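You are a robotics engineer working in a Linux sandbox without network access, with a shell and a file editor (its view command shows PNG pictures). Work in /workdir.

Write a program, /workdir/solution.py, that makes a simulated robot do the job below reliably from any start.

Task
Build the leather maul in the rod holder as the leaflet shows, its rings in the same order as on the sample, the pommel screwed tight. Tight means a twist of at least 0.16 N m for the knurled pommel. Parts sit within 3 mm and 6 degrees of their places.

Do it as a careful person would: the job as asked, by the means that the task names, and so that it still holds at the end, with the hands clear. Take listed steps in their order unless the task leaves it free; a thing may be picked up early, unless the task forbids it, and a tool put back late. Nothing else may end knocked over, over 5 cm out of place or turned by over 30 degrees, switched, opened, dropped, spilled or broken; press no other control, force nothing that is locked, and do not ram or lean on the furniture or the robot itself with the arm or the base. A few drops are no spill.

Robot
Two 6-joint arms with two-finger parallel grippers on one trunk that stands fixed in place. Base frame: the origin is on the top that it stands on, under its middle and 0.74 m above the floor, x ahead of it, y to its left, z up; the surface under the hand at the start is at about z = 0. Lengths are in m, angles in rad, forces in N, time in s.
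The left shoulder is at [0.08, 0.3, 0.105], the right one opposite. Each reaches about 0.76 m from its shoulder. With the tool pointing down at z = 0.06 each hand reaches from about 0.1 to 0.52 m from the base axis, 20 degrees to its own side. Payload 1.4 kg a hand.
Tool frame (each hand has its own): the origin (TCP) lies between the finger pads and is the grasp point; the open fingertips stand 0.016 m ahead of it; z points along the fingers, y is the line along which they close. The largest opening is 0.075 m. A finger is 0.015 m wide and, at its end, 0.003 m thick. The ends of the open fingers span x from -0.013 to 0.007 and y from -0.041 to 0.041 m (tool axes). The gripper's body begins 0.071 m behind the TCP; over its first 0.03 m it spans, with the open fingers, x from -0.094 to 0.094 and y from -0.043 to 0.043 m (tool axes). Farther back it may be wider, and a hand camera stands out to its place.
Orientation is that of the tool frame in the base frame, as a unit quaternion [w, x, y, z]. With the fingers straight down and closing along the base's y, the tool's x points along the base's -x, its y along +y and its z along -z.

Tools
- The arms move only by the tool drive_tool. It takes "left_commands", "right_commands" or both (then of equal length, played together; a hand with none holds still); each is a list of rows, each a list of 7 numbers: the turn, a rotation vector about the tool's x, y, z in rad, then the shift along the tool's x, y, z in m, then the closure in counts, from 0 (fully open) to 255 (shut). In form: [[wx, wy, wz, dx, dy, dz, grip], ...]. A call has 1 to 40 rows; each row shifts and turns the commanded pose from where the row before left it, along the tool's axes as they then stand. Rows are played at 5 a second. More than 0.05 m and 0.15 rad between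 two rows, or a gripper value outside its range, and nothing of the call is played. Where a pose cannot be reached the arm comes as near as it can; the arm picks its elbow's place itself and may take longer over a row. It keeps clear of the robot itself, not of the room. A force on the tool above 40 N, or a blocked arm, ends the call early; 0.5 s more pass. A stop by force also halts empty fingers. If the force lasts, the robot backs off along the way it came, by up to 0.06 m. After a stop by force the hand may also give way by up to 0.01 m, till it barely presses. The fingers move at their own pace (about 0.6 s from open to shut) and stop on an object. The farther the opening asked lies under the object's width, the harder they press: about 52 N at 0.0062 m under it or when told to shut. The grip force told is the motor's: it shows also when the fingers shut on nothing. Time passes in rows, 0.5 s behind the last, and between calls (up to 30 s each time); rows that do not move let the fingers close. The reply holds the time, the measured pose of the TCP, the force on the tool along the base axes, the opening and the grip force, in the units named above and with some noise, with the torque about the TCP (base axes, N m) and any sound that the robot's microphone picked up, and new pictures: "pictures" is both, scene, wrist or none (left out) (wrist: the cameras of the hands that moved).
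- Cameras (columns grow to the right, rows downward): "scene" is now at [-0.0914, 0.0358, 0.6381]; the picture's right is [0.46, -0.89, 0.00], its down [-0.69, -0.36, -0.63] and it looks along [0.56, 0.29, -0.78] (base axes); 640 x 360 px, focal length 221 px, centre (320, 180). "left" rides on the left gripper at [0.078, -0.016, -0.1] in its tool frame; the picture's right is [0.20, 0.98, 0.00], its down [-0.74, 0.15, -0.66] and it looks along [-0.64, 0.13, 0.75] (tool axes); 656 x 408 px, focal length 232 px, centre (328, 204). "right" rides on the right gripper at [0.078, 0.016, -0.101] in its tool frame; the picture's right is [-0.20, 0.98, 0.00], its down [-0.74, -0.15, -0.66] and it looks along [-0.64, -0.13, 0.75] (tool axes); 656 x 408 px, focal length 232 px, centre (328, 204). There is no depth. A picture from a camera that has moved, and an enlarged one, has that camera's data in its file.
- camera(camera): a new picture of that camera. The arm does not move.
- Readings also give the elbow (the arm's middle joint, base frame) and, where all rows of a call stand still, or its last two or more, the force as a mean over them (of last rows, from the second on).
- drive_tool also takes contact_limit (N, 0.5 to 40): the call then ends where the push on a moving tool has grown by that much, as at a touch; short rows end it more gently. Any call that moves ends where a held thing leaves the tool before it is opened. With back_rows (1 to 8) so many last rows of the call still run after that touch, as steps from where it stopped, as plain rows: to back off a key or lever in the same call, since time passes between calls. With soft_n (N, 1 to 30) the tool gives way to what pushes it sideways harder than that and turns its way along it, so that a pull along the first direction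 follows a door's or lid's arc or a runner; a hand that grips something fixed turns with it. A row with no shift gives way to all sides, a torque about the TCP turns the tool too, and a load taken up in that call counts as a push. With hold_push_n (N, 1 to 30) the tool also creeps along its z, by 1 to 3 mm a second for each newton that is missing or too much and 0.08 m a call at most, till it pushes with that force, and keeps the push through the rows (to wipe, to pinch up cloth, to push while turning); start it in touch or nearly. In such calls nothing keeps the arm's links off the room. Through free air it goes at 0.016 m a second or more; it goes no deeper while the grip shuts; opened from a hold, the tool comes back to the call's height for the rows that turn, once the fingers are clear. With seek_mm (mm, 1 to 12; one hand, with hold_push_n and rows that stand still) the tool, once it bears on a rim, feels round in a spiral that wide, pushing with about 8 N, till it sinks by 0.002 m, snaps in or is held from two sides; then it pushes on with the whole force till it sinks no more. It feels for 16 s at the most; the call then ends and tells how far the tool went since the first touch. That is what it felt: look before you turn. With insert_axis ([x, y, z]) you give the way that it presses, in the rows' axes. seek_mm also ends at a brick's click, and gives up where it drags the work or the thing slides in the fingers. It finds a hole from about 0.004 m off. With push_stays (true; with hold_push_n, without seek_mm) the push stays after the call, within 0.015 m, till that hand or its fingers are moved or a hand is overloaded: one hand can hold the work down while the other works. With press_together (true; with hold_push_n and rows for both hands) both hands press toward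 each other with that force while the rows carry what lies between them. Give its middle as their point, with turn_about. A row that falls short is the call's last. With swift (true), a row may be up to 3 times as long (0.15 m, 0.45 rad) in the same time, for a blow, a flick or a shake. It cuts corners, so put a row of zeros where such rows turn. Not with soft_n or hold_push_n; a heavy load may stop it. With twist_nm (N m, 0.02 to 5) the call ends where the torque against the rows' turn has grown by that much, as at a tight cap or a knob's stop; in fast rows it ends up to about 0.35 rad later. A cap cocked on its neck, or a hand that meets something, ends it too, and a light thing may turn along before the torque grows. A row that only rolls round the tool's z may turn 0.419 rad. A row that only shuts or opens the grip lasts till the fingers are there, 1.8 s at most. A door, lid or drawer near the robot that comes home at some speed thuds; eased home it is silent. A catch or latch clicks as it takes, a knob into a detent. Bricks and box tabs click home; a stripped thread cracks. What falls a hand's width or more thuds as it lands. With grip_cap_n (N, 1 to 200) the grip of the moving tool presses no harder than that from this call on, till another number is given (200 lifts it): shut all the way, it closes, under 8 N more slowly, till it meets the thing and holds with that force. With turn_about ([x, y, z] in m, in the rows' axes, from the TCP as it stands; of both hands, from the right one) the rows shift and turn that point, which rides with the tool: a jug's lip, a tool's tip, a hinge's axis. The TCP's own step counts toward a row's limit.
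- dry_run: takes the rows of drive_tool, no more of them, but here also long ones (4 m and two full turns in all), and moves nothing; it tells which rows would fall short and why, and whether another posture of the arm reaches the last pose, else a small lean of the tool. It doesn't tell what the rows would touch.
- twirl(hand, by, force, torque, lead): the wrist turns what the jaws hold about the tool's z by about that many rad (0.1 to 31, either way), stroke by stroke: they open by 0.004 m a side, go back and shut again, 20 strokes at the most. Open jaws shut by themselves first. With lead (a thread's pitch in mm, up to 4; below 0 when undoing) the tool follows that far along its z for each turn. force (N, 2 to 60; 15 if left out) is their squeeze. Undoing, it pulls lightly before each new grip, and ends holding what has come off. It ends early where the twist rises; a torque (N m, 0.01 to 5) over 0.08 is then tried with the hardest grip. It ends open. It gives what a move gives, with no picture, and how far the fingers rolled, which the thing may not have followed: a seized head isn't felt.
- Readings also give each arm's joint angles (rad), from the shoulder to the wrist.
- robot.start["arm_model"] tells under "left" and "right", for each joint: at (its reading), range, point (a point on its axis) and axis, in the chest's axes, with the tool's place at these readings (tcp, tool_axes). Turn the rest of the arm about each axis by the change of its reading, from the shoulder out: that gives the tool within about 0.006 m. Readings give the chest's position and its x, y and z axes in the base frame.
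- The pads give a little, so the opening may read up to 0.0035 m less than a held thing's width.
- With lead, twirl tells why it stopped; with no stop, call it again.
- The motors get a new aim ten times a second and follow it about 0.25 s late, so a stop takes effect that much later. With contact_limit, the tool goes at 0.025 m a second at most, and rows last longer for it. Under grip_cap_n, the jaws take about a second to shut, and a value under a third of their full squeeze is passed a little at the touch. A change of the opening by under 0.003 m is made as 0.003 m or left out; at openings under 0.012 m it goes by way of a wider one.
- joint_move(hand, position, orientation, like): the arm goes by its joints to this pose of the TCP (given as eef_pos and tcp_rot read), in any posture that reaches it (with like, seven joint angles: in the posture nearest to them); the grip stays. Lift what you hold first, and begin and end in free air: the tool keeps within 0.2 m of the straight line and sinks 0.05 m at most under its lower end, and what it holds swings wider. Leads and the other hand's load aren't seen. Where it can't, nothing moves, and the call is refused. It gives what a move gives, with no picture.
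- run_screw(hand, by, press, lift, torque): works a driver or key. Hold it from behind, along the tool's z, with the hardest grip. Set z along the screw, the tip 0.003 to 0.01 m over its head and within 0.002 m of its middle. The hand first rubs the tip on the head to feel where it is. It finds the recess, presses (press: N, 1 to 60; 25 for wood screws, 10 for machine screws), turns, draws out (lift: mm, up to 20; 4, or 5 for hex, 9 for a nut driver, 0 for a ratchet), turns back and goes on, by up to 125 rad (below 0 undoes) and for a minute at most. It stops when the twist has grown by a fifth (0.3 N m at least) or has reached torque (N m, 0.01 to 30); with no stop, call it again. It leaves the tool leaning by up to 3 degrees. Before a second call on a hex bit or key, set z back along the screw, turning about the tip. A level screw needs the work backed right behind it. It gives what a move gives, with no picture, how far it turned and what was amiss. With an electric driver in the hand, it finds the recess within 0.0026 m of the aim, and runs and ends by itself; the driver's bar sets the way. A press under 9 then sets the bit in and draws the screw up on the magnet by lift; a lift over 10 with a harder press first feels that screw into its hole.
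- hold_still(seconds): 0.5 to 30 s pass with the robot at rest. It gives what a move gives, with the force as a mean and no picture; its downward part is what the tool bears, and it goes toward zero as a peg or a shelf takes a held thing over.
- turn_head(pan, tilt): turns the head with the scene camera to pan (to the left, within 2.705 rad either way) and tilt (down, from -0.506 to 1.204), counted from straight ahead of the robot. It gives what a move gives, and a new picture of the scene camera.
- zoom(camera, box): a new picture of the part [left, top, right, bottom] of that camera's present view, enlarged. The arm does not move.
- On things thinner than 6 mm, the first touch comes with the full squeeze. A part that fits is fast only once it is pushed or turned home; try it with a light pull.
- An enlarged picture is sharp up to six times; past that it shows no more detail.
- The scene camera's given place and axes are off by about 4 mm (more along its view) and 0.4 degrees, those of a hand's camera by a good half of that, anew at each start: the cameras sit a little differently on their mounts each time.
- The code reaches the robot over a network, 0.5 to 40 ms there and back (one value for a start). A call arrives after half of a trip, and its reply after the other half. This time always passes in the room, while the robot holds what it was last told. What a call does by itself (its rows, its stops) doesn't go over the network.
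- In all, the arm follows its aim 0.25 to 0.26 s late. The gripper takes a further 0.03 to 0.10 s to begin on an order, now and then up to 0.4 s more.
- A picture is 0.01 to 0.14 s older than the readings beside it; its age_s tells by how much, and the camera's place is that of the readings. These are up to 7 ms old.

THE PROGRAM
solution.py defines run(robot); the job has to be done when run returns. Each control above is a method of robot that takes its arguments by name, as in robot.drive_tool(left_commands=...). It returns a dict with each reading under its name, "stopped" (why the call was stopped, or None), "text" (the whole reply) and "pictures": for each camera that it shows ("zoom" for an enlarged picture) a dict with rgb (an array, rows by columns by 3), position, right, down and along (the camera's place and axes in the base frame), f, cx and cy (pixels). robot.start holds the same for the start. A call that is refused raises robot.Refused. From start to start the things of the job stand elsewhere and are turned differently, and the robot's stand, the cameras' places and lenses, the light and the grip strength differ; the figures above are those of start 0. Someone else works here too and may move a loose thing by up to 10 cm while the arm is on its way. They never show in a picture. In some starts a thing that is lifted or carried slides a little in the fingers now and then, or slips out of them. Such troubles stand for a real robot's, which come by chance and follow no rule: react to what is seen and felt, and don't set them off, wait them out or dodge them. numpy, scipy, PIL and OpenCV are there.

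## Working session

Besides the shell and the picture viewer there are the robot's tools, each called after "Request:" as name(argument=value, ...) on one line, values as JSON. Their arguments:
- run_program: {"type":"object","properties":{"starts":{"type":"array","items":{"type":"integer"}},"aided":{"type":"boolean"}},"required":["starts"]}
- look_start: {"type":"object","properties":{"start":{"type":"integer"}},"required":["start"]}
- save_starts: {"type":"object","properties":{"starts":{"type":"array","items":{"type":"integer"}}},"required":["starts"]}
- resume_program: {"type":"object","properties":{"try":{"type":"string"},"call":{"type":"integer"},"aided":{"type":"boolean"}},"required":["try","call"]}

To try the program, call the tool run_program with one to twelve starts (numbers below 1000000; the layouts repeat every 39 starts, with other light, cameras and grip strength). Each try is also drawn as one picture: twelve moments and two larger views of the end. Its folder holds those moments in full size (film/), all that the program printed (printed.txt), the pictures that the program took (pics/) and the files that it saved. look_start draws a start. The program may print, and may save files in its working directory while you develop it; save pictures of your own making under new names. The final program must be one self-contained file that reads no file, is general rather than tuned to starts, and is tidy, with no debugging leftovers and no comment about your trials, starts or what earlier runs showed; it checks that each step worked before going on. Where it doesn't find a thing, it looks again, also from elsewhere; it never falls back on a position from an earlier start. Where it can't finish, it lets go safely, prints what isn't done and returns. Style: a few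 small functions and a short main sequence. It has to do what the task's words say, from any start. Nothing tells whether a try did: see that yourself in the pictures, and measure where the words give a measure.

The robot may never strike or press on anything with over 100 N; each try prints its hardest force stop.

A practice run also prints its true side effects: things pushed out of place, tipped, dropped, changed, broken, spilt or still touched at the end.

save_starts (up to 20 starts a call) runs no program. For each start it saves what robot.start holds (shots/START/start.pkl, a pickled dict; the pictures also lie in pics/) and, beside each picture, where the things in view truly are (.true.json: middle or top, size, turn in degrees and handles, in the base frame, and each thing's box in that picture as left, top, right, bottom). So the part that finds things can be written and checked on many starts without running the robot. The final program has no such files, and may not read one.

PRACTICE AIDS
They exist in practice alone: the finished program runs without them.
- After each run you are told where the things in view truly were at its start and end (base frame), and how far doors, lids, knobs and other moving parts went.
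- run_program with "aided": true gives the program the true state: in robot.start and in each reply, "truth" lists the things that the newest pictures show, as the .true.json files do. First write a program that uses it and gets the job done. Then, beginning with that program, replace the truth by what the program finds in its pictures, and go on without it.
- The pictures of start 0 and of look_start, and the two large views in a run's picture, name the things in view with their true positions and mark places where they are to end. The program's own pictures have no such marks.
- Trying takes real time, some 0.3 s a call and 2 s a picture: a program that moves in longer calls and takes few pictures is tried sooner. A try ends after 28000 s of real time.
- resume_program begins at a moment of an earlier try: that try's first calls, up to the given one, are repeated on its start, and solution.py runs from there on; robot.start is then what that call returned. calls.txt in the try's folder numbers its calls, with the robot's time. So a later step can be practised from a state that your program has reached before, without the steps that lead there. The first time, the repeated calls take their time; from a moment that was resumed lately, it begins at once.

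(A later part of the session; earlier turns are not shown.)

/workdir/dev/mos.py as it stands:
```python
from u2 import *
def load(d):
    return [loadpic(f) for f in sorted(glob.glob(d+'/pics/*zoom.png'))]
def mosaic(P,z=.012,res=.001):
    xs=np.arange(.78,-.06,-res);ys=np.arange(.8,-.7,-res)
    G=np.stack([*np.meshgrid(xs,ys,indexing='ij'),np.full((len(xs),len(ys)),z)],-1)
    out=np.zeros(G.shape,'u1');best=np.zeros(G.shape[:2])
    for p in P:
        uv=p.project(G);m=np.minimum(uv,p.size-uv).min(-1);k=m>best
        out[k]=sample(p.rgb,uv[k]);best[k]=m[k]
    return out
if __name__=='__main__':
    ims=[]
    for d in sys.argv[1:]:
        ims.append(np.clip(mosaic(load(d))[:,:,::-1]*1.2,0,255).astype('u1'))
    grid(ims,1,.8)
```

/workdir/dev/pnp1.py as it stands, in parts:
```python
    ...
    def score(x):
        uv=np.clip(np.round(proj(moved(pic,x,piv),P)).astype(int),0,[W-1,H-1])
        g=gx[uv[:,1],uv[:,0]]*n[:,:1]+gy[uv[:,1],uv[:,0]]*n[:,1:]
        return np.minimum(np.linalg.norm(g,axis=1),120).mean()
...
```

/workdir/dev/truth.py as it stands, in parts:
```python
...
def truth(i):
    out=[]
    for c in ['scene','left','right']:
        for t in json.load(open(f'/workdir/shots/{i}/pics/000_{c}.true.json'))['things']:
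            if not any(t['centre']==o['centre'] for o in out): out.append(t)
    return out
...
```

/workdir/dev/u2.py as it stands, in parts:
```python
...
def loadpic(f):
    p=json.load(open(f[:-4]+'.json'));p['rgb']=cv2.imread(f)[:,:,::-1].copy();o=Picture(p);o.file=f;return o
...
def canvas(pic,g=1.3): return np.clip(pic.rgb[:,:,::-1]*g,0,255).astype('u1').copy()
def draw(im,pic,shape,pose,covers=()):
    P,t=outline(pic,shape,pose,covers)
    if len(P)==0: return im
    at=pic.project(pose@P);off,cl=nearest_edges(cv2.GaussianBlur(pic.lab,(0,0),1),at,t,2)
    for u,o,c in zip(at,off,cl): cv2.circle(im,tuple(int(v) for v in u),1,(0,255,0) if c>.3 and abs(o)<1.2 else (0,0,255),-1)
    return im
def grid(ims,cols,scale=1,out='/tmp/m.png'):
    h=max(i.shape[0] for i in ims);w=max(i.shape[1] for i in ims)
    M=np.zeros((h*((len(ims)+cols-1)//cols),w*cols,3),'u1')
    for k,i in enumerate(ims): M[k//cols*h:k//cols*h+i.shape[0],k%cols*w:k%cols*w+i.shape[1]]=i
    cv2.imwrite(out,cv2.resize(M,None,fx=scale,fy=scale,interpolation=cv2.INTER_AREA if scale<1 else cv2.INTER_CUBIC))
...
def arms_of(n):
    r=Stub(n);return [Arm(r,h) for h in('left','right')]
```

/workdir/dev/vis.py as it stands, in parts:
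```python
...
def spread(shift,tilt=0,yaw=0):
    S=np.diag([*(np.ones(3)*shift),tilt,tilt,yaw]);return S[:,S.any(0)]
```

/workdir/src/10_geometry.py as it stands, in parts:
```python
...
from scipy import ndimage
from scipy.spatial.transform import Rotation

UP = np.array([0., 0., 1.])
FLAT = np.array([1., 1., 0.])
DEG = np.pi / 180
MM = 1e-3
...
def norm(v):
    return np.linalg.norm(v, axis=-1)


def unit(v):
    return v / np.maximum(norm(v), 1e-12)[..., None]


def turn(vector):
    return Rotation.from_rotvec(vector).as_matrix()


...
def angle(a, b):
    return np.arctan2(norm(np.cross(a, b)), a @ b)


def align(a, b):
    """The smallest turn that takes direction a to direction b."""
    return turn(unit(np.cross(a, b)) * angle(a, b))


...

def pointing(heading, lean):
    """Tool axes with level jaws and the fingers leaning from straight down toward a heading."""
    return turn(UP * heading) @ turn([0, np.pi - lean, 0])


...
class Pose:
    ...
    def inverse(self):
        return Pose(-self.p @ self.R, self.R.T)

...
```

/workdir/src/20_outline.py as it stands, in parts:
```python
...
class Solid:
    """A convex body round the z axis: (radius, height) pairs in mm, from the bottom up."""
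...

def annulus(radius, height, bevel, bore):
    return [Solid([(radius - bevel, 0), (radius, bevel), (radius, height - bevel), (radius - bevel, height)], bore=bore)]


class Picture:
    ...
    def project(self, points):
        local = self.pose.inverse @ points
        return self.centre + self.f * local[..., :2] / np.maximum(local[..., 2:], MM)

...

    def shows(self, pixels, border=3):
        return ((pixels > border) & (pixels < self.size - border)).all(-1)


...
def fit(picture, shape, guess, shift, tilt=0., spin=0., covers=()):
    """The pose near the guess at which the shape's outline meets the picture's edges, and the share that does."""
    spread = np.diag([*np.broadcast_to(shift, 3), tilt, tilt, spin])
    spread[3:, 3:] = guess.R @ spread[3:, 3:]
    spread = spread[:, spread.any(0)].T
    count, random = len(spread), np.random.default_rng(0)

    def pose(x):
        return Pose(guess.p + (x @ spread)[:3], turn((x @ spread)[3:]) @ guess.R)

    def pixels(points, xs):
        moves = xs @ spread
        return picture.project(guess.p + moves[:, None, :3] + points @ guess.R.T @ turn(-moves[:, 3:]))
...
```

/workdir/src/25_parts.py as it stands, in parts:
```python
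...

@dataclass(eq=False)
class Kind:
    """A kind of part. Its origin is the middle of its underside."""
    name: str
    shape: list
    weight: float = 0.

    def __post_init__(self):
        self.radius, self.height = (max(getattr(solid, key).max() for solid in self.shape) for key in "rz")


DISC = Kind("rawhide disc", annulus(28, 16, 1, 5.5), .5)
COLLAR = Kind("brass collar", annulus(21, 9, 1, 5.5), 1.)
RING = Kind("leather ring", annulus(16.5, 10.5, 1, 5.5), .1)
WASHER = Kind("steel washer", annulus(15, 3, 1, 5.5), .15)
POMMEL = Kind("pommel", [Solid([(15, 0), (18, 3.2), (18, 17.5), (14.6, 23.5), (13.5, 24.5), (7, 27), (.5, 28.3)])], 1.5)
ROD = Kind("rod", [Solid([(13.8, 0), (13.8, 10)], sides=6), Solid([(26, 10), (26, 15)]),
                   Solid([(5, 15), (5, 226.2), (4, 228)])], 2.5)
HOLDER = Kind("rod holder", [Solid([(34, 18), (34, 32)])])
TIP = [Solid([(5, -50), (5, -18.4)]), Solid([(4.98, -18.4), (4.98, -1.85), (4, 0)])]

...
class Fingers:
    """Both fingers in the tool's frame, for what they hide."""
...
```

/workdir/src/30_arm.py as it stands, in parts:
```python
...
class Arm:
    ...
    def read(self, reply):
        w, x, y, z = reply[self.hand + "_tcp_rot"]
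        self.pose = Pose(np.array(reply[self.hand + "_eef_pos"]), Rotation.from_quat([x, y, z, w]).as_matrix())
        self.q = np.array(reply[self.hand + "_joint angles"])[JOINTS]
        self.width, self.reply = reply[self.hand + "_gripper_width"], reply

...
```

```bash
cd /workdir
python3 - <<'E'
s=open('src/20_outline.py').read()
s=s.replace('''    spread = np.diag([*np.broadcast_to(shift, 3), tilt, tilt, spin])
    spread[3:, 3:] = guess.R @ spread[3:, 3:]
''','''    spread = block_diag(np.dot(shift, np.eye(3)), guess.R * [tilt, tilt, spin])
''')
open('src/20_outline.py','w').write(s)
s=open('src/10_geometry.py').read()
s=s.replace("from scipy.spatial","from scipy.linalg import block_diag\nfrom scipy.spatial")
s=s.replace('''def pointing(''','''def leeway(direction, along, across):
    """Freedom to shift by so much along a direction, and so much across it."""
    return across * np.eye(3) + (along - across) * np.outer(unit(direction), unit(direction))


def pointing(''')
open('src/10_geometry.py','w').write(s)
E
cd dev; cat > c2.py <<'E'
from u2 import *
import re
fs=sorted(glob.glob('/workdir/runs/028_start4/pics/*zoom.png'))
L,R=arms_of(4);S=POMMEL.shape
rows={}
for l in open('/workdir/runs/028_start4/printed.txt'):
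    m=re.match(r'(\d+) own',l)
    if m:
        v=[np.array(x.split(),float) for x in re.findall(r'\[([^\]]*)\]',l)];rows[int(m.group(1))]=v
side=None;ims=[]
for i in range(8,40,2):
    o,s=loadpic(fs[i]),loadpic(fs[i+1]);v=rows[i]
    tool=o.pose@L.mount.inverse;tip=Pose(v[2]*MM,align(UP,unit(v[3])))
    p=Pose(tool@(v[4]*MM),tip.R);w=.06 if i>=18 and i%6!=4 else .0338
    F=[Fingers(w,.002)]
    p,q=fit(o,S,p,.001,.02,covers=[(F,tool)]);tip,q2=fit(o,TIP,tip,.001,.01,covers=[(S,p)])
    if side is None:
        side=Pose(s.pose.p+unit(np.array([.358,.174,.24])-s.pose.p)*norm(tip.p-s.pose.p),align(UP,unit(np.array([.09,.06,1]))))
    M=side@tip.inverse
    side,q3=fit(s,TIP,side,leeway(side.p-s.pose.p,0,.003),.02,covers=[(S,M@p)])
    M=side@tip.inverse
    p2,q4=fit(s,S,M@p,leeway(M.R@(tip.p-o.pose.p),.002,.0002),.015,covers=[(F,M@tool)])
    f=unit(tool.axis*FLAT);B=np.array([f,np.cross(UP,f),UP])
    print(i,'own',B@(tip.inverse@p.p)*1e3,'side',B@(side.inverse@p2.p)*1e3,'tilt',B@np.cross(side.axis,p2.axis)/DEG,np.round([q,q2,q3,q4],2),side.p*1e3)
    if i in(12,14,16,18,20,22):
        im=draw(draw(canvas(s),s,S,p2,[(F,M@tool)]),s,TIP,side,[(S,p2)]);u=s.project(side.p).astype(int);ims.append(im[u[1]-90:u[1]+90,u[0]-100:u[0]+100])
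grid(ims,3,2.2)
E
python3 c2.py
```

```text
8 own [3.15 0.6  0.54] side [3.44 0.61 0.6 ] tilt [-0.13  0.27 -0.01] [0.74 0.96 0.52 0.43] [337.69 145.05 247.58]
10 own [2.77 0.42 0.81] side [3.03 0.43 0.93] tilt [-0.4   0.39 -0.  ] [0.74 0.97 0.54 0.44] [337.68 145.08 247.69]
12 own [ 1.09  0.49 -4.17] side [ 1.36  0.5  -4.02] tilt [-0.42  0.86 -0.02] [0.74 0.97 0.57 0.43] [337.84 144.98 247.72]
14 own [ 1.15  0.2  -6.17] side [ 1.08  0.15 -5.74] tilt [ 0.29 -0.77  0.01] [0.71 0.97 0.58 0.51] [337.58 145.29 248.36]
16 own [ 1.65  0.27 -6.62] side [-0.46 -0.18 -5.74] tilt [ 0.02  0.59 -0.02] [0.73 0.94 0.58 0.55] [337.23 145.6  248.68]
18 own [ 1.26  0.17 -6.41] side [-0.09 -0.08 -5.83] tilt [-0.11  0.32 -0.01] [0.7  0.92 0.61 0.55] [337.85 145.   247.82]
20 own [ 1.95  0.32 -6.82] side [ 0.72  0.12 -5.99] tilt [-0.24 -0.59  0.01] [0.73 0.93 0.6  0.49] [337.86 144.99 247.79]
22 own [ 1.78  0.41 -6.86] side [-0.48 -0.04 -5.93] tilt [-0.51  0.99 -0.02] [0.71 0.95 0.59 0.59] [340.45 143.35 248.47]
24 own [ 1.24  0.16 -6.54] side [ 0.17 -0.03 -6.06] tilt [-0.42 -0.35  0.01] [0.65 0.92 0.63 0.56] [337.69 145.07 247.48]
26 own [ 2.07  0.36 -6.91] side [ 0.04  0.06 -5.89] tilt [ 0.22  0.1  -0.  ] [0.64 0.96 0.61 0.58] [337.83 144.99 247.54]
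28 own [ 2.26  0.5  -7.33] side [-0.32  0.01 -6.36] tilt [-1.46  0.78  0.04] [0.62 0.91 0.63 0.53] [340.8  143.1  248.26]
30 own [ 2.45 -0.08 -7.4 ] side [ 0.27 -0.35 -6.44] tilt [-1.84 -0.27  0.05] [0.61 0.92 0.62 0.45] [337.77 145.09 247.66]
32 own [ 1.47  0.1  -6.78] side [ 0.11 -0.01 -6.11] tilt [-0.3   0.82  0.03] [0.58 0.94 0.64 0.68] [337.89 144.97 247.49]
34 own [ 2.36  0.56 -7.4 ] side [-0.05  0.13 -6.78] tilt [-1.08  0.82  0.03] [0.66 0.87 0.62 0.5 ] [339.86 143.75 248.11]
36 own [ 2.71  0.36 -7.44] side [ 0.08  0.01 -6.68] tilt [-1.42  0.15  0.03] [0.65 0.89 0.63 0.45] [337.75 145.1  247.59]
38 own [ 3.78  0.24 -7.59] side [-0.29 -0.16 -6.78] tilt [-1.39  1.97  0.09] [0.59 0.89 0.61 0.66] [338.1  144.86 247.57]
```

View /tmp/m.png

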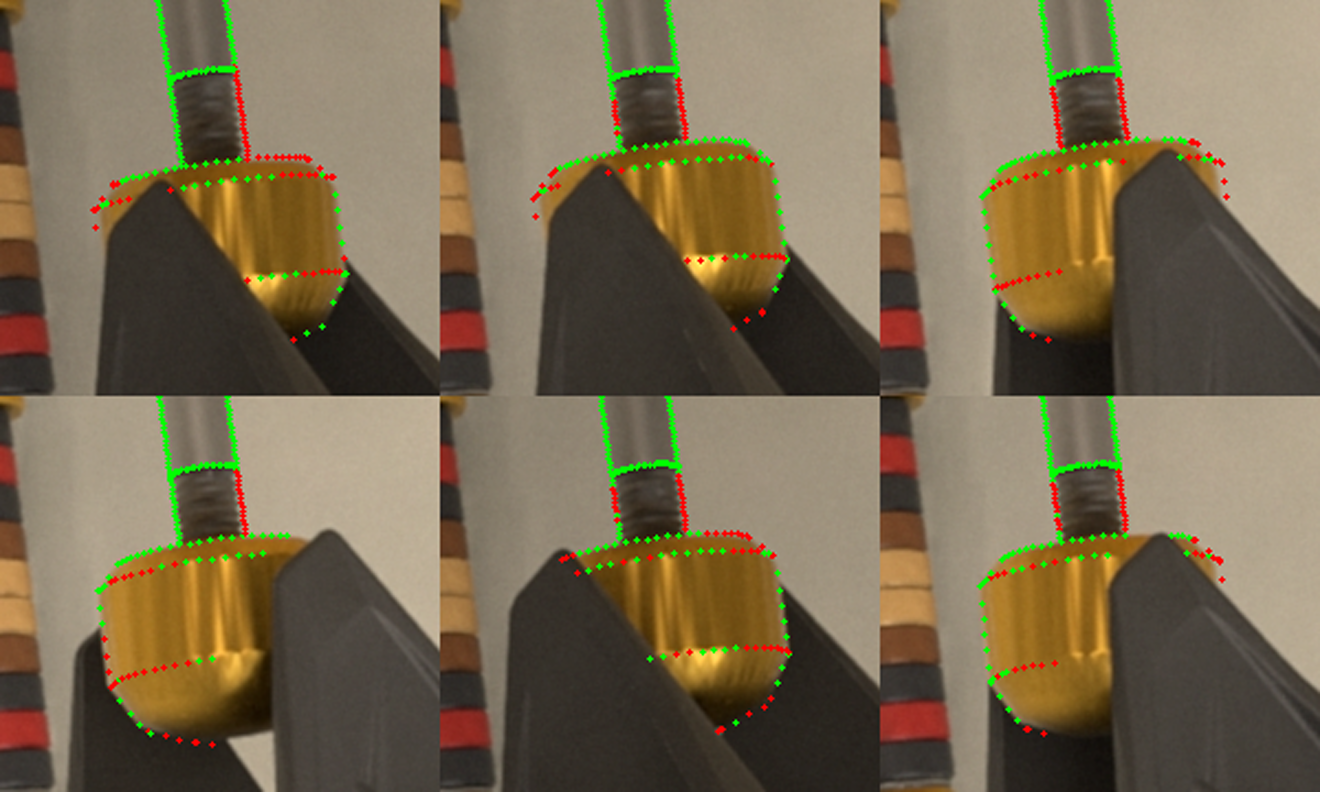

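```bash
cd /workdir
cd dev; cat >> u2.py <<'E'
def survey_dir(n): return (glob.glob(f'/workdir/runs/0[12][0129]_start{117+n}')+glob.glob(f'/workdir/runs/018_start{n}'))[0]
def tiles_of(n): return [loadpic(f) for f in sorted(glob.glob(survey_dir(n)+'/pics/*zoom.png'))]
def truth_of(n):
    T=pickle.load(open(survey_dir(n)+'/truth.pkl','rb'))[0];o=[]
    for f in glob.glob(f'/workdir/shots/{n}/pics/*.true.json'):
        j=json.load(open(f));T=T+(j if isinstance(j,list) else j.get('things',[]))
    for t in T:
        if 'centre' in t and not any(u['name']==t['name'] and norm(np.subtract(u['centre'],t['centre']))<.012 for u in o): o.append(t)
    return o
E
python3 - <<'E'
from u2 import *
from mos import mosaic
from collections import Counter
np.set_printoptions(precision=3)
print(Counter(t['name'] for t in truth_of(7)))
for t in truth_of(7):
    if t['name'] not in('leather ring','rawhide disc'): print({k:v for k,v in t.items() if k!='box'})
for n in range(0,39):
    T=truth_of(n);H=np.array([t['centre'] for t in T if t['name']=='rod holder'][0])*FLAT
    print(n,[(t['name'][-6:],*((np.array(t['centre'])-H)*1e3).round().astype(int).tolist(),t.get('yaw_deg',t.get('turn'))) for t in T if t['name'].split()[-1] in('sample','leaflet','board','stand','sheet')])
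P=tiles_of(7)
cv2.imwrite('/tmp/m.png',np.clip(mosaic(P[:8])[:,:,::-1]*1.2,0,255).astype('u1'))
E
```

```text
Counter({'leather ring': 9, 'rawhide disc': 5, 'rod holder': 1, 'maul rod': 1, 'brass collar': 1})
{'name': 'rod holder', 'centre': [0.31, 0.107, 0.016], 'size': [0.12, 0.12, 0.032], 'yaw': -90.0, 'tilt': 0, 'foot_top_z': [0.0, 0.032]}
{'name': 'maul rod', 'centre': [0.581, 0.496, 0.016], 'size': [0.052, 0.052, 0.228], 'yaw': 104.0, 'tilt': 96, 'foot_top_z': [-0.027, 0.059]}
{'name': 'brass collar', 'centre': [0.192, 0.553, 0.005], 'size': [0.042, 0.042, 0.009], 'yaw': 6.0, 'tilt': 0, 'foot_top_z': [0.0, 0.009]}
0 []
1 []
2 []
3 []
4 []
5 []
6 []
7 []
8 []
9 []
10 []
11 []
12 []
13 []
14 []
15 []
16 []
17 []
18 []
19 []
20 []
21 []
22 []
23 []
24 []
25 []
26 []
27 []
28 []
29 []
30 []
31 []
32 []
33 []
34 []
35 []
36 []
37 []
38 []
```

View /tmp/m.png

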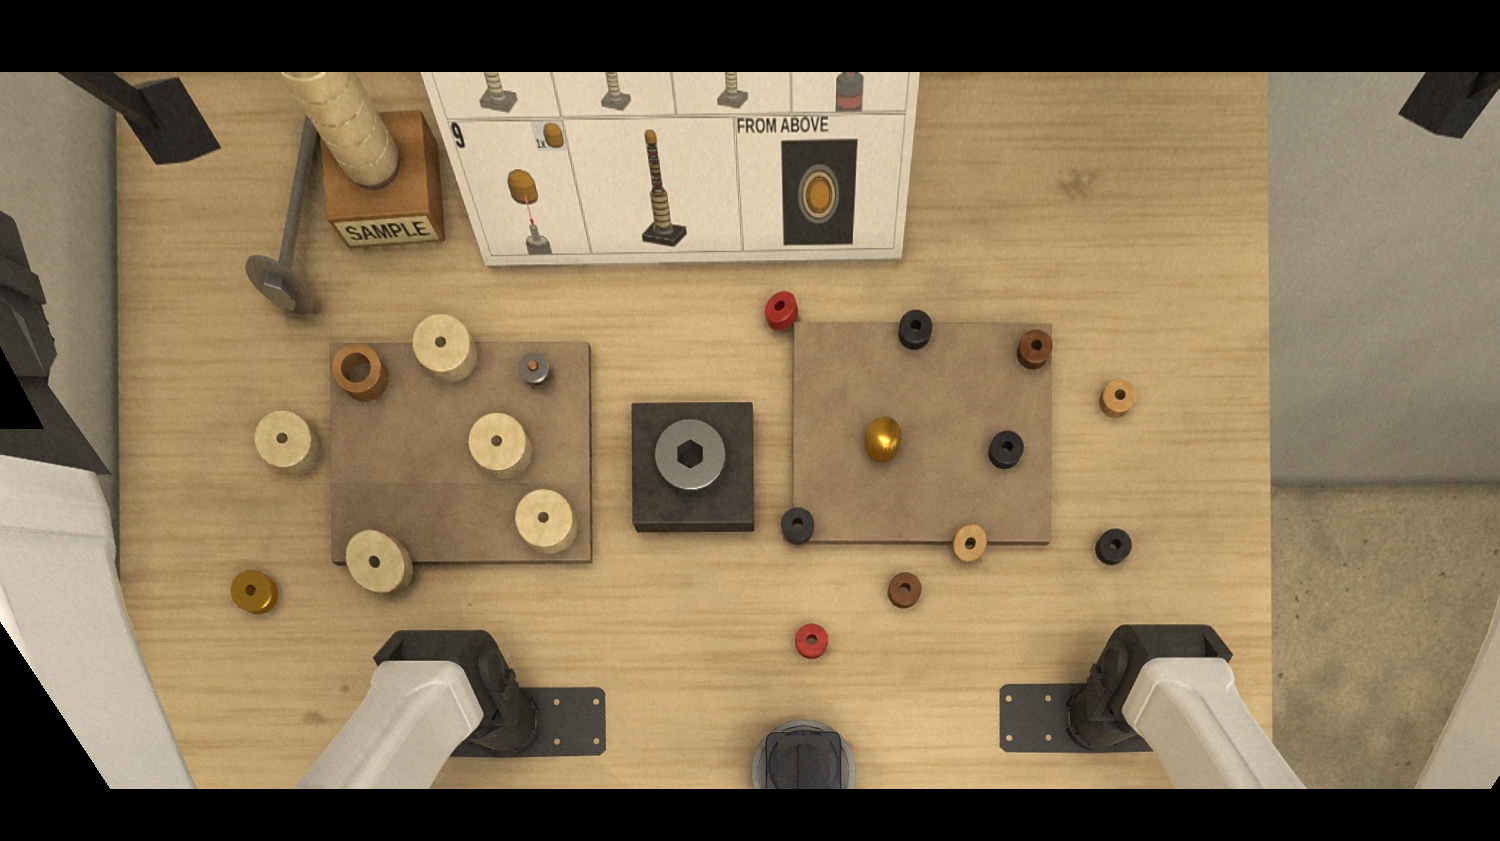

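```bash
cd /workdir/dev; python3 - <<'E'
from u2 import *
d=survey_dir(7);print(sorted(os.listdir(d+'/pics')))
w=loadpic(d+'/pics/001_scene.png');z=tiles_of(7)[-1]
a=cv2.resize(canvas(w)[0:180,160:480],None,fx=3,fy=3,interpolation=cv2.INTER_CUBIC)
grid([a,cv2.resize(canvas(z),None,fx=1.5,fy=1.5)[:, 160:800]],2)
print(z.size,z.f,w.f,w.pose.p)
E
grep -o '"name": "[a-z ]*\(sample\|leaflet\|board\|sheet\|card\)[^}]*' -h ../shots/*/pics/*.true.json | head -5; python3 - <<'E'
import json,glob
seen=set()
for f in glob.glob('/workdir/shots/*/pics/*.true.json'):
    j=json.load(open(f));j=j if isinstance(j,list) else j.get('things',[])
    for t in j:
        if t['name'] not in seen: seen.add(t['name']);print(f[-40:],{k:v for k,v in t.items() if k!='box'})
E
```

```text
['000_left.json', '000_left.png', '000_right.json', '000_right.png', '000_scene.json', '000_scene.png', '004_scene.json', '004_scene.png', '005_zoom.json', '005_zoom.png', '006_zoom.json', '006_zoom.png', '007_zoom.json', '007_zoom.png', '008_zoom.json', '008_zoom.png', '009_zoom.json', '009_zoom.png', '010_zoom.json', '010_zoom.png', '011_zoom.json', '011_zoom.png', '012_zoom.json', '012_zoom.png', '013_zoom.json', '013_zoom.png']
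workdir/shots/3/pics/000_scene.true.json {'name': 'rod holder', 'centre': [0.31, 0.107, 0.016], 'size': [0.12, 0.12, 0.032], 'yaw': -90.0, 'tilt': 0, 'foot_top_z': [0.0, 0.032]}
workdir/shots/3/pics/000_scene.true.json {'name': 'maul rod', 'centre': [0.563, 0.344, 0.018], 'size': [0.052, 0.052, 0.228], 'yaw': 70.0, 'tilt': 95, 'foot_top_z': [-0.029, 0.064]}
workdir/shots/3/pics/000_scene.true.json {'name': 'rawhide disc', 'centre': [0.273, 0.397, 0.017], 'size': [0.056, 0.056, 0.016], 'yaw': -166.0, 'tilt': 0, 'foot_top_z': [0.009, 0.025]}
workdir/shots/3/pics/000_scene.true.json {'name': 'brass collar', 'centre': [0.547, 0.564, 0.005], 'size': [0.042, 0.042, 0.009], 'yaw': -162.0, 'tilt': 0, 'foot_top_z': [0.0, 0.009]}
workdir/shots/3/pics/000_scene.true.json {'name': 'leather ring', 'centre': [0.306, -0.169, 0.014], 'size': [0.033, 0.033, 0.01], 'yaw': -102.0, 'tilt': 0, 'foot_top_z': [0.009, 0.02]}Traceback (most recent call last):
  File "<stdin>", line 3, in <module>
  File "/workdir/dev/u2.py", line 6, in loadpic
    p=json.load(open(f[:-4]+'.json'));p['rgb']=cv2.imread(f)[:,:,::-1].copy();o=Picture(p);o.file=f;return o
                ~~~~^^^^^^^^^^^^^^^^
FileNotFoundError: [Errno 2] No such file or directory: '/workdir/runs/019_start124/pics/001_scene.json'
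```

View /tmp/m.png

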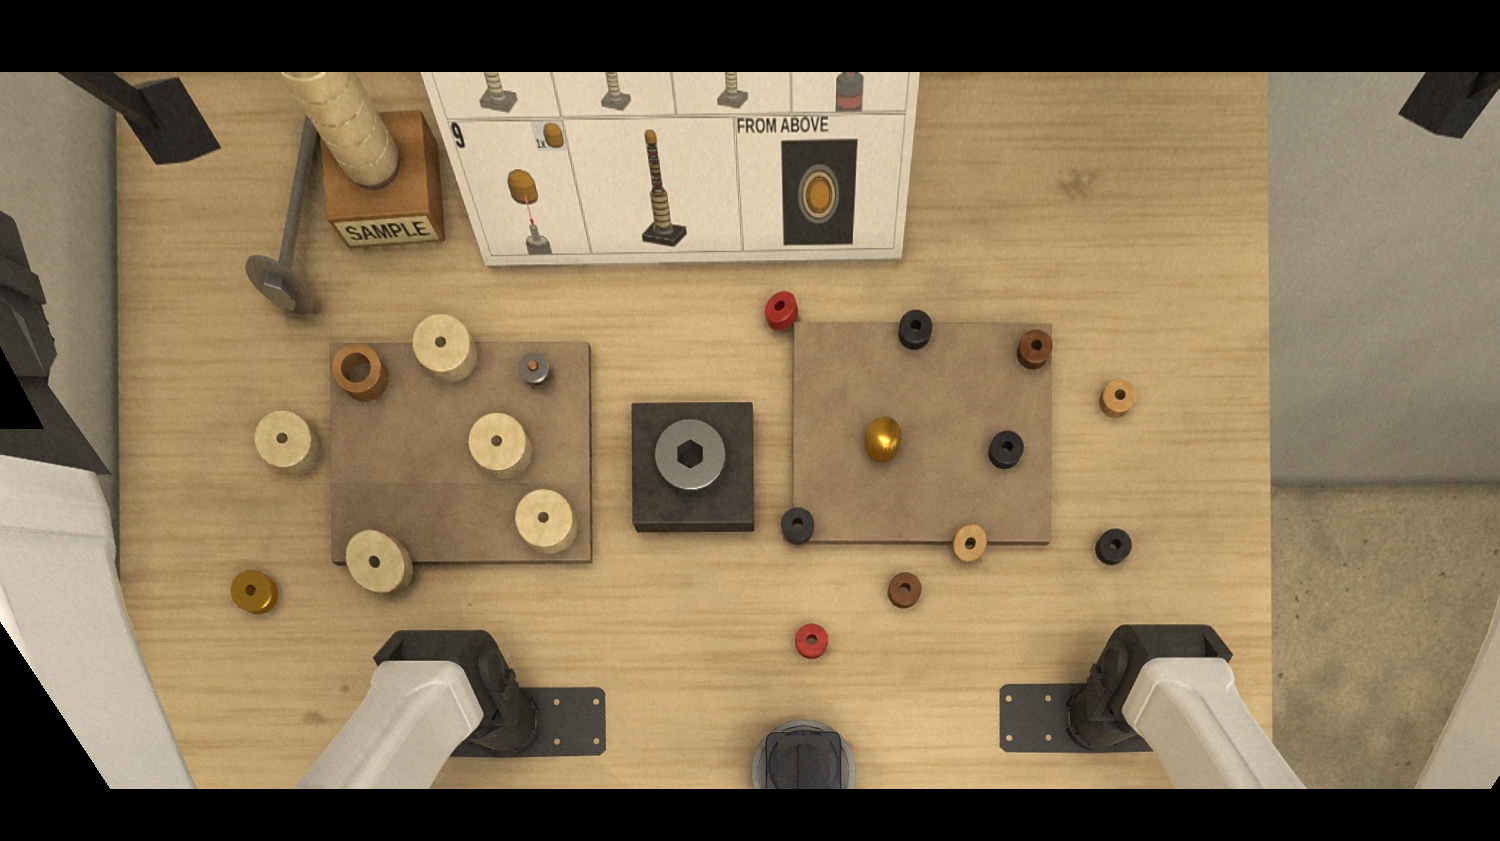

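```bash
cd /workdir/dev; cat >> u2.py <<'E'
def wide_of(n): return loadpic(sorted(glob.glob(survey_dir(n)+'/pics/*scene.png'))[-1])
E
rm /tmp/m.png; python3 - <<'E'
from u2 import *
w=wide_of(7);z=tiles_of(7)[-1]
a=cv2.resize(canvas(w)[0:180,160:420],None,fx=3,fy=3,interpolation=cv2.INTER_CUBIC)
grid([a,cv2.resize(canvas(z),None,fx=1.5,fy=1.5)[:, 160:800]],2)
print(z.size,z.f,w.f,w.pose.p)
seen=set()
for f in glob.glob('/workdir/shots/*/pics/*.true.json'):
    j=json.load(open(f));j=j if isinstance(j,list) else j.get('things',[])
    for t in j:
        if t['name'] not in seen: seen.add(t['name']);print({k:v for k,v in t.items() if k!='box'})
E
```

```text
[640 360] 1100.3 261.9 [-0.09 -0.    0.63]
{'name': 'rod holder', 'centre': [0.31, 0.107, 0.016], 'size': [0.12, 0.12, 0.032], 'yaw': -90.0, 'tilt': 0, 'foot_top_z': [0.0, 0.032]}
{'name': 'maul rod', 'centre': [0.563, 0.344, 0.018], 'size': [0.052, 0.052, 0.228], 'yaw': 70.0, 'tilt': 95, 'foot_top_z': [-0.029, 0.064]}
{'name': 'rawhide disc', 'centre': [0.273, 0.397, 0.017], 'size': [0.056, 0.056, 0.016], 'yaw': -166.0, 'tilt': 0, 'foot_top_z': [0.009, 0.025]}
{'name': 'brass collar', 'centre': [0.547, 0.564, 0.005], 'size': [0.042, 0.042, 0.009], 'yaw': -162.0, 'tilt': 0, 'foot_top_z': [0.0, 0.009]}
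{'name': 'leather ring', 'centre': [0.306, -0.169, 0.014], 'size': [0.033, 0.033, 0.01], 'yaw': -102.0, 'tilt': 0, 'foot_top_z': [0.009, 0.02]}
```

View /tmp/m.png

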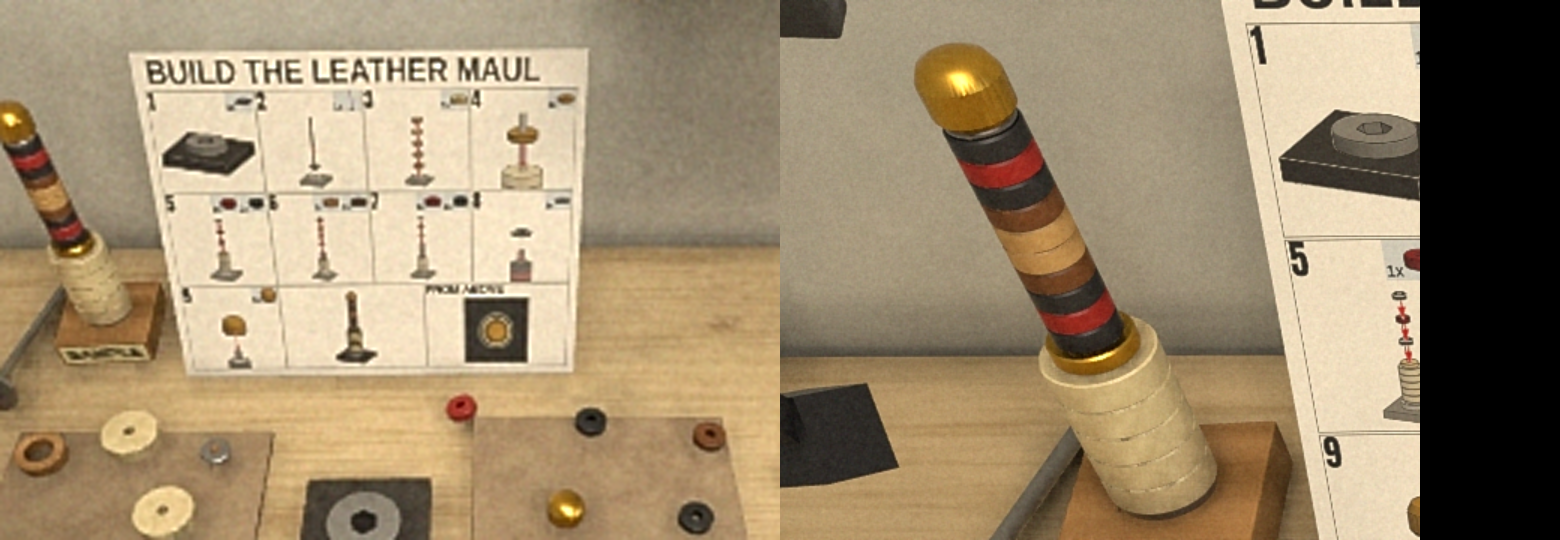

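```bash
cd /workdir/dev; python3 - <<'E'
from u2 import *
from scipy.optimize import least_squares
w=wide_of(7)
U=np.array([(187,375),(573,374),(130,53),(589,48)])/3+[160,0]
def f(x):
    R=turn(UP*x[2])@turn([0,x[3],0]);P=np.array([[0,.5,0],[0,-.5,0],[0,.5,1],[0,-.5,1]])*[0,x[4],x[5]]
    return (w.project(Pose(np.r_[x[:2],0],R)@P)-U).ravel()
r=least_squares(f,[.5,.1,0,.3,.4,.3]);print(r.x*1e3,r.x[2:4]/DEG,r.fun)
# pedestal from mosaic pixels (plane .012)
c=tiles_of(7)[0].pose.p
def at(u,v,z): p=np.array([.78-v*MM,.8-u*MM,.012]);return (c+(p-c)*(c[2]-z)/(c[2]-.012))*1e3
print(at(327,222,.03),at(431,213,.03),at(422,113,.03),at(345,249,0),at(443,241,0))
print('stand',at(357,345,.03),at(357,391,.03),at(333,368,.03),at(381,368,.03),at(385,378,.009),at(365,400,.009))
print('base',at(605,687,.01),at(605,755,.01),'table',at(118,300,0),at(1270,300,0))
for n in range(39):
    w=wide_of(n);print((round(w.f),*(w.pose.p*1e3).round().astype(int).tolist()),end=' ')
E
```

```text
[529.94 109.79  10.63 533.22 424.85 304.01] [ 0.61 30.55] [ 0.02  0.32  0.04 -0.33 -0.01 -0.43 -0.03  0.43]
[539.15 459.24  30.  ] [547.89 358.26  30.  ] [644.98 367.    30.  ] [543.04 463.83   0.  ] [551.2  363.93   0.  ]
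stand [419.73 430.11  30.  ] [375.07 430.11  30.  ] [397.4  453.41  30.  ] [397.4  406.81  30.  ] [404.39 417.01   9.  ] [382.28 437.11   9.  ]
base [ 93.59 195.63  10.  ] [ 25.37 195.63  10.  ] table [491.05 695.23   0.  ] [ 491.05 -479.12    0.  ]
(293, -90, 0, 631) (298, -90, 0, 631) (226, -90, 0, 631) (289, -90, 0, 631) (224, -90, 0, 631) (238, -90, 0, 631) (234, -90, 0, 631) (262, -90, 0, 631) (248, -90, 0, 631) (244, -90, 0, 631) (298, -90, 0, 631) (216, -90, 0, 631) (289, -90, 0, 631) (250, -90, 0, 631) (233, -90, 0, 631) (278, -90, 0, 631) (237, -90, 0, 631) (273, -90, 0, 631) (249, -90, 0, 631) (280, -90, 0, 631) (274, -90, 0, 631) (248, -90, 0, 631) (220, -90, 0, 631) (271, -90, 0, 631) (230, -90, 0, 631) (277, -90, 0, 631) (217, -90, 0, 631) (229, -90, 0, 631) (264, -90, 0, 631) (224, -90, 0, 631) (243, -90, 0, 631) (220, -90, 0, 631) (271, -90, 0, 631) (233, -90, 0, 631) (264, -90, 0, 631) (239, -90, 0, 631) (279, -90, 0, 631) (238, -90, 0, 631) (293, -90, 0, 631) 
```

```bash
cd /workdir
python3 - <<'E'
s=open('src/20_outline.py').read()
s=s.replace('''def annulus(''','''@dataclass
class Sheet:
    """A flat rectangle across the z axis, in mm."""
    length: float
    width: float
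    height: float

    def hides(self, points, eye):
        return np.zeros(len(points), bool)

    def edges(self, eye, count=40):
        corners = (np.array([[1, 1, 0], [-1, 1, 0], [-1, -1, 0], [1, -1, 0]]) * [self.length / 2, self.width / 2, 0] + UP * self.height) * MM
        ends = np.roll(corners, 1, 0)
        return np.linspace(corners, ends, count + 2)[1:-1].reshape(-1, 3), np.tile(unit(ends - corners), (count, 1))


def annulus(''')
s=s.replace('''    def shows(''','''    def spot(self, pixel, height):
        ray = self.ray(pixel)
        return self.pose.p + ray * (height - self.pose.p[2]) / ray[2]

    def shows(''')
s=s.replace("guess.R * [tilt, tilt, spin]","guess.R * [*np.broadcast_to(tilt, 2), spin]").replace("np.dot(shift, np.eye(3))","shift * np.eye(3) if np.ndim(shift) < 2 else shift")
open('src/20_outline.py','w').write(s)
s=open('src/25_parts.py').read()
s=s.replace('HOLDER = Kind("rod holder", [Solid([(34, 18), (34, 32)])])\n','''STAND = Kind("rod stand", annulus(23, 12, 1, 15))
HOLDER = [Solid([(34, 18), (34, 32)]), Sheet(120, 120, 18)]
SOCKET = [Solid([(14.3, 31.9), (14.3, 32)], sides=6)]
MAT = [Sheet(220, 260, 9)]
LEAFLET = [Sheet(304, 425, 0)]
SAMPLE = [Sheet(100, 100, 30), Solid([(28, 35), (28, 115)]), Solid([(21, 115), (21, 124)]), Solid([(16.5, 124), (16.5, 229)]),
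          Solid([(r, z + 232) for r, z in POMMEL.shape[0].profile])]
''')
open('src/25_parts.py','w').write(s)
E
cat > src/40_survey.py <<'E'


# ---------------------------------------------------------------- finding things on the bench

LEVEL = .015


def overhead(pictures):
    """A view straight down, a pixel to the mm, pieced from a wide picture and enlargements of it."""
    eye, size = pictures[0].pose.p, (1700, 800)
    view = dict(position=eye, right=[0, -1, 0], down=[-1, 0, 0], along=[0, 0, -1],
                f=(eye[2] - LEVEL) / MM, cx=(.85 - eye[1]) / MM, cy=(.75 - eye[0]) / MM)
    axes = np.transpose([view["right"], view["down"], view["along"]])

    def lens(f, cx, cy):
        return np.array([[f, 0, cx - .5], [0, f, cy - .5], [0, 0, 1]])

    layers = []
    for picture in pictures:
        warp = lens(picture.f, *picture.centre) @ picture.pose.R.T @ axes @ np.linalg.inv(lens(view["f"], view["cx"], view["cy"]))
        margin = np.minimum.outer(*(np.bartlett(n) * n for n in picture.size[::-1]))
        layer = np.dstack([picture.rgb, margin]).astype("f4")
        layers.append(cv2.warpPerspective(layer, warp, size, flags=cv2.INTER_LINEAR | cv2.WARP_INVERSE_MAP))
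    wide = layers[0][..., :3]
    total, weight = wide * 1e-3, np.full(wide.shape, 1e-3)
    for layer in layers[1:]:
        shown, margin = layer[..., 3] > 4, np.maximum(layer[..., 3:] - 4, 0)
        total += layer[..., :3] * margin * wide[shown].sum(0) / (layer[shown, :3].sum(0) + 1)
        weight += margin
    return Picture(dict(view, rgb=total / weight))


def circles(view, radii):
    """For each radius, how much of a circle round each pixel is an edge."""
    image = cv2.GaussianBlur(view.lab, (0, 0), 1)
    slope = cv2.Sobel(image, -1, 1, 0, scale=.125) + 1j * cv2.Sobel(image, -1, 0, 1, scale=.125)
    directions = (slope ** 2).sum(2) / ((abs(slope) ** 2).sum(2) + 1.5)
    offsets = np.arange(-40, 41) + 1j * np.arange(-40, 41)[:, None]
    for radius in radii:
        band = np.exp(-.5 * (abs(offsets) - radius / MM) ** 2)
        kernel = band * np.exp(2j * np.angle(offsets)) / band.sum()
        yield sum(cv2.filter2D(part(directions), -1, part(kernel)) for part in (np.real, np.imag))


def peaks(score, least, apart=15):
    rows, columns = np.nonzero((score > least) & (score == ndimage.maximum_filter(score, apart)))
    return (np.c_[columns, rows] + .5)[np.argsort(-score[rows, columns])]
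E
cd dev; cat > d1.py <<'E'
from u2 import *
import time
V={}
for n in range(39):
    t=time.time();v=overhead([wide_of(n)]+tiles_of(n)[:8]);V[n]=dict(rgb=v.rgb.clip(0,255).astype('u1'),f=v.f,cx=v.centre[0],cy=v.centre[1],position=v.pose.p,right=v.pose.R[:,0],down=v.pose.R[:,1],along=v.pose.R[:,2])
    t1=time.time();hole,*rims=circles(v,[.0055,.028,.021,.0165,.034]);t2=time.time()
    out=[]
    for name,k,h in(('rawhide disc',0,.008),('brass collar',1,.0045),('leather ring',2,.005),('rod holder',3,.016)):
        S=rims[k]+(hole*.5 if k<3 else 0);P=peaks(S,.15);T=[x for x in truth_of(n) if x['name']==name]
        res=[]
        for x in T:
            d=norm(P-v.project(np.add(x['centre'],[0,0,h])));j=np.flatnonzero(d<14)
            res.append((int(j[0]),round(float(S[int(P[j[0],1]),int(P[j[0],0])]),2)) if len(j) else (999,0))
        out.append(max(res) if res else None)
    print(n,out,'%.1f %.1f'%(t1-t,t2-t1))
pickle.dump(V,open('/tmp/views.pkl','wb'))
E
python3 d1.py
```

```text
0 [(4, 1.27), (0, 1.18), (12, 0.78), (0, 0.85)] 1.1 0.7
1 [(4, 0.85), (0, 0.97), (9, 1.12), (0, 0.86)] 0.9 0.7
2 [(4, 1.22), (0, 1.3), (9, 1.04), (0, 0.81)] 0.9 0.6
3 [(4, 1.25), (0, 1.18), (9, 0.97), (0, 0.87)] 0.7 0.6
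4 [(5, 0.62), (9, 0.79), (8, 1.1), (0, 0.84)] 0.8 0.6
5 [(4, 0.85), (0, 1.23), (12, 0.92), (0, 0.9)] 0.8 0.7
6 [(18, 0.48), (0, 1.26), (12, 0.83), (0, 0.85)] 0.7 0.6
7 [(4, 0.98), (0, 1.2), (9, 1.08), (0, 0.85)] 0.8 0.7
8 [(4, 1.21), (0, 1.28), (8, 1.17), (0, 0.84)] 0.8 0.7
9 [(6, 0.61), (9, 0.75), (9, 1.07), (0, 0.84)] 0.8 0.6
10 [(4, 1.12), (0, 1.17), (9, 1.11), (0, 0.87)] 0.8 0.7
11 [(4, 0.99), (0, 1.23), (14, 0.63), (0, 0.91)] 0.8 0.7
12 [(4, 1.12), (0, 1.26), (9, 1.05), (0, 0.79)] 0.8 0.6
13 [(21, 0.49), (0, 1.17), (9, 1.11), (0, 0.81)] 0.7 0.6
14 [(4, 1.29), (0, 1.27), (12, 0.79), (0, 0.86)] 0.8 0.7
15 [(56, 0.34), (999, 0), (15, 0.63), (0, 0.83)] 0.8 0.7
16 [(4, 0.99), (0, 1.22), (9, 1.07), (0, 0.84)] 0.7 0.6
17 [(4, 1.26), (0, 1.27), (12, 0.9), (0, 0.84)] 0.8 0.7
18 [(4, 1.29), (0, 1.21), (999, 0), (0, 0.79)] 0.7 0.7
19 [(4, 1.22), (0, 1.18), (9, 1.08), (0, 0.81)] 0.7 0.6
20 [(10, 0.61), (0, 1.17), (9, 1.08), (0, 0.86)] 0.8 0.7
21 [(4, 1.07), (0, 1.32), (8, 1.07), (0, 0.82)] 0.7 0.6
22 [(4, 1.32), (0, 1.32), (9, 1.03), (0, 0.88)] 0.7 0.7
23 [(4, 1.22), (0, 1.13), (8, 1.16), (0, 0.84)] 0.7 0.7
24 [(4, 1.25), (0, 1.17), (9, 0.96), (0, 0.81)] 0.7 0.6
25 [(4, 1.27), (0, 1.22), (12, 0.72), (0, 0.85)] 0.8 0.7
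26 [(6, 0.72), (999, 0), (9, 1.13), (0, 0.88)] 0.8 0.7
27 [(6, 0.69), (0, 1.24), (12, 0.85), (0, 0.9)] 0.8 0.7
28 [(4, 1.2), (0, 1.33), (9, 1.09), (0, 0.85)] 0.9 0.7
29 [(6, 0.74), (0, 1.24), (9, 1.13), (0, 0.85)] 0.9 0.7
30 [(4, 1.31), (999, 0), (999, 0), (0, 0.81)] 0.8 0.7
31 [(4, 1.22), (75, 0.29), (12, 0.73), (0, 0.75)] 0.8 0.7
32 [(4, 1.3), (0, 1.27), (9, 1.1), (0, 0.85)] 0.8 0.7
33 [(4, 1.26), (0, 1.38), (13, 0.72), (0, 0.88)] 0.8 0.7
34 [(6, 0.64), (0, 1.27), (14, 0.63), (0, 0.86)] 0.8 0.7
35 [(4, 1.24), (0, 1.28), (9, 1.07), (0, 0.82)] 0.7 0.7
36 [(45, 0.4), (10, 0.82), (9, 1.1), (0, 0.9)] 0.7 0.6
37 [(4, 1.27), (0, 1.32), (8, 1.12), (0, 0.81)] 0.8 0.7
38 [(10, 0.62), (0, 1.3), (9, 1.08), (0, 0.91)] 0.8 0.7
```

```bash
cd /workdir/dev; cat >> u2.py <<'E'
def view_of(n,_c={}):
    if not _c: _c.update(pickle.load(open('/tmp/views.pkl','rb')))
    return Picture(_c[n])
def crop(im,u,r=70,s=1.5,text=''):
    u=np.array(u).astype(int)+r;c=cv2.resize(cv2.copyMakeBorder(im,r,r,r,r,0)[max(u[1]-r,0):u[1]+r,max(u[0]-r,0):u[0]+r],None,fx=s,fy=s)
    cv2.putText(c,text,(2,14),0,.45,(255,255,0),1);return c
E
python3 - <<'E'
from u2 import *
ims=[]
for n in range(39):
    v=view_of(n);hole,*rims=circles(v,[.0055,.028,.021,.0165])
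    for name,k,h in(('rawhide disc',0,.008),('brass collar',1,.0045),('leather ring',2,.005)):
        S=rims[k]+hole*.5
        for x in truth_of(n):
            if x['name']!=name: continue
            u=v.project(np.add(x['centre'],[0,0,h]));i=u.astype(int);s=S[max(i[1]-12,0):i[1]+12,max(i[0]-12,0):i[0]+12].max()
            if s<.63: ims.append(crop(canvas(v,1.2),u,70,1.5,'%d t%s s%.2f'%(n,x['tilt'],s)));print(n,name,x['centre'],x['tilt'])
grid(ims,6)
E
```

```text
4 rawhide disc [0.118, 0.422, 0.008] 0
6 rawhide disc [0.142, 0.377, 0.008] 0
9 rawhide disc [0.147, 0.404, 0.008] 0
11 leather ring [0.42, -0.258, 0.013] 32
13 rawhide disc [0.147, 0.386, 0.008] 0
15 rawhide disc [0.519, 0.549, 0.008] 0
15 leather ring [0.45, -0.06, 0.012] 29
20 rawhide disc [0.202, 0.58, 0.015] 15
30 leather ring [0.143, -0.377, 0.005] 0
31 brass collar [0.134, 0.403, 0.005] 0
34 leather ring [0.446, 0.054, 0.012] 27
36 rawhide disc [0.035, 0.454, 0.008] 0
```

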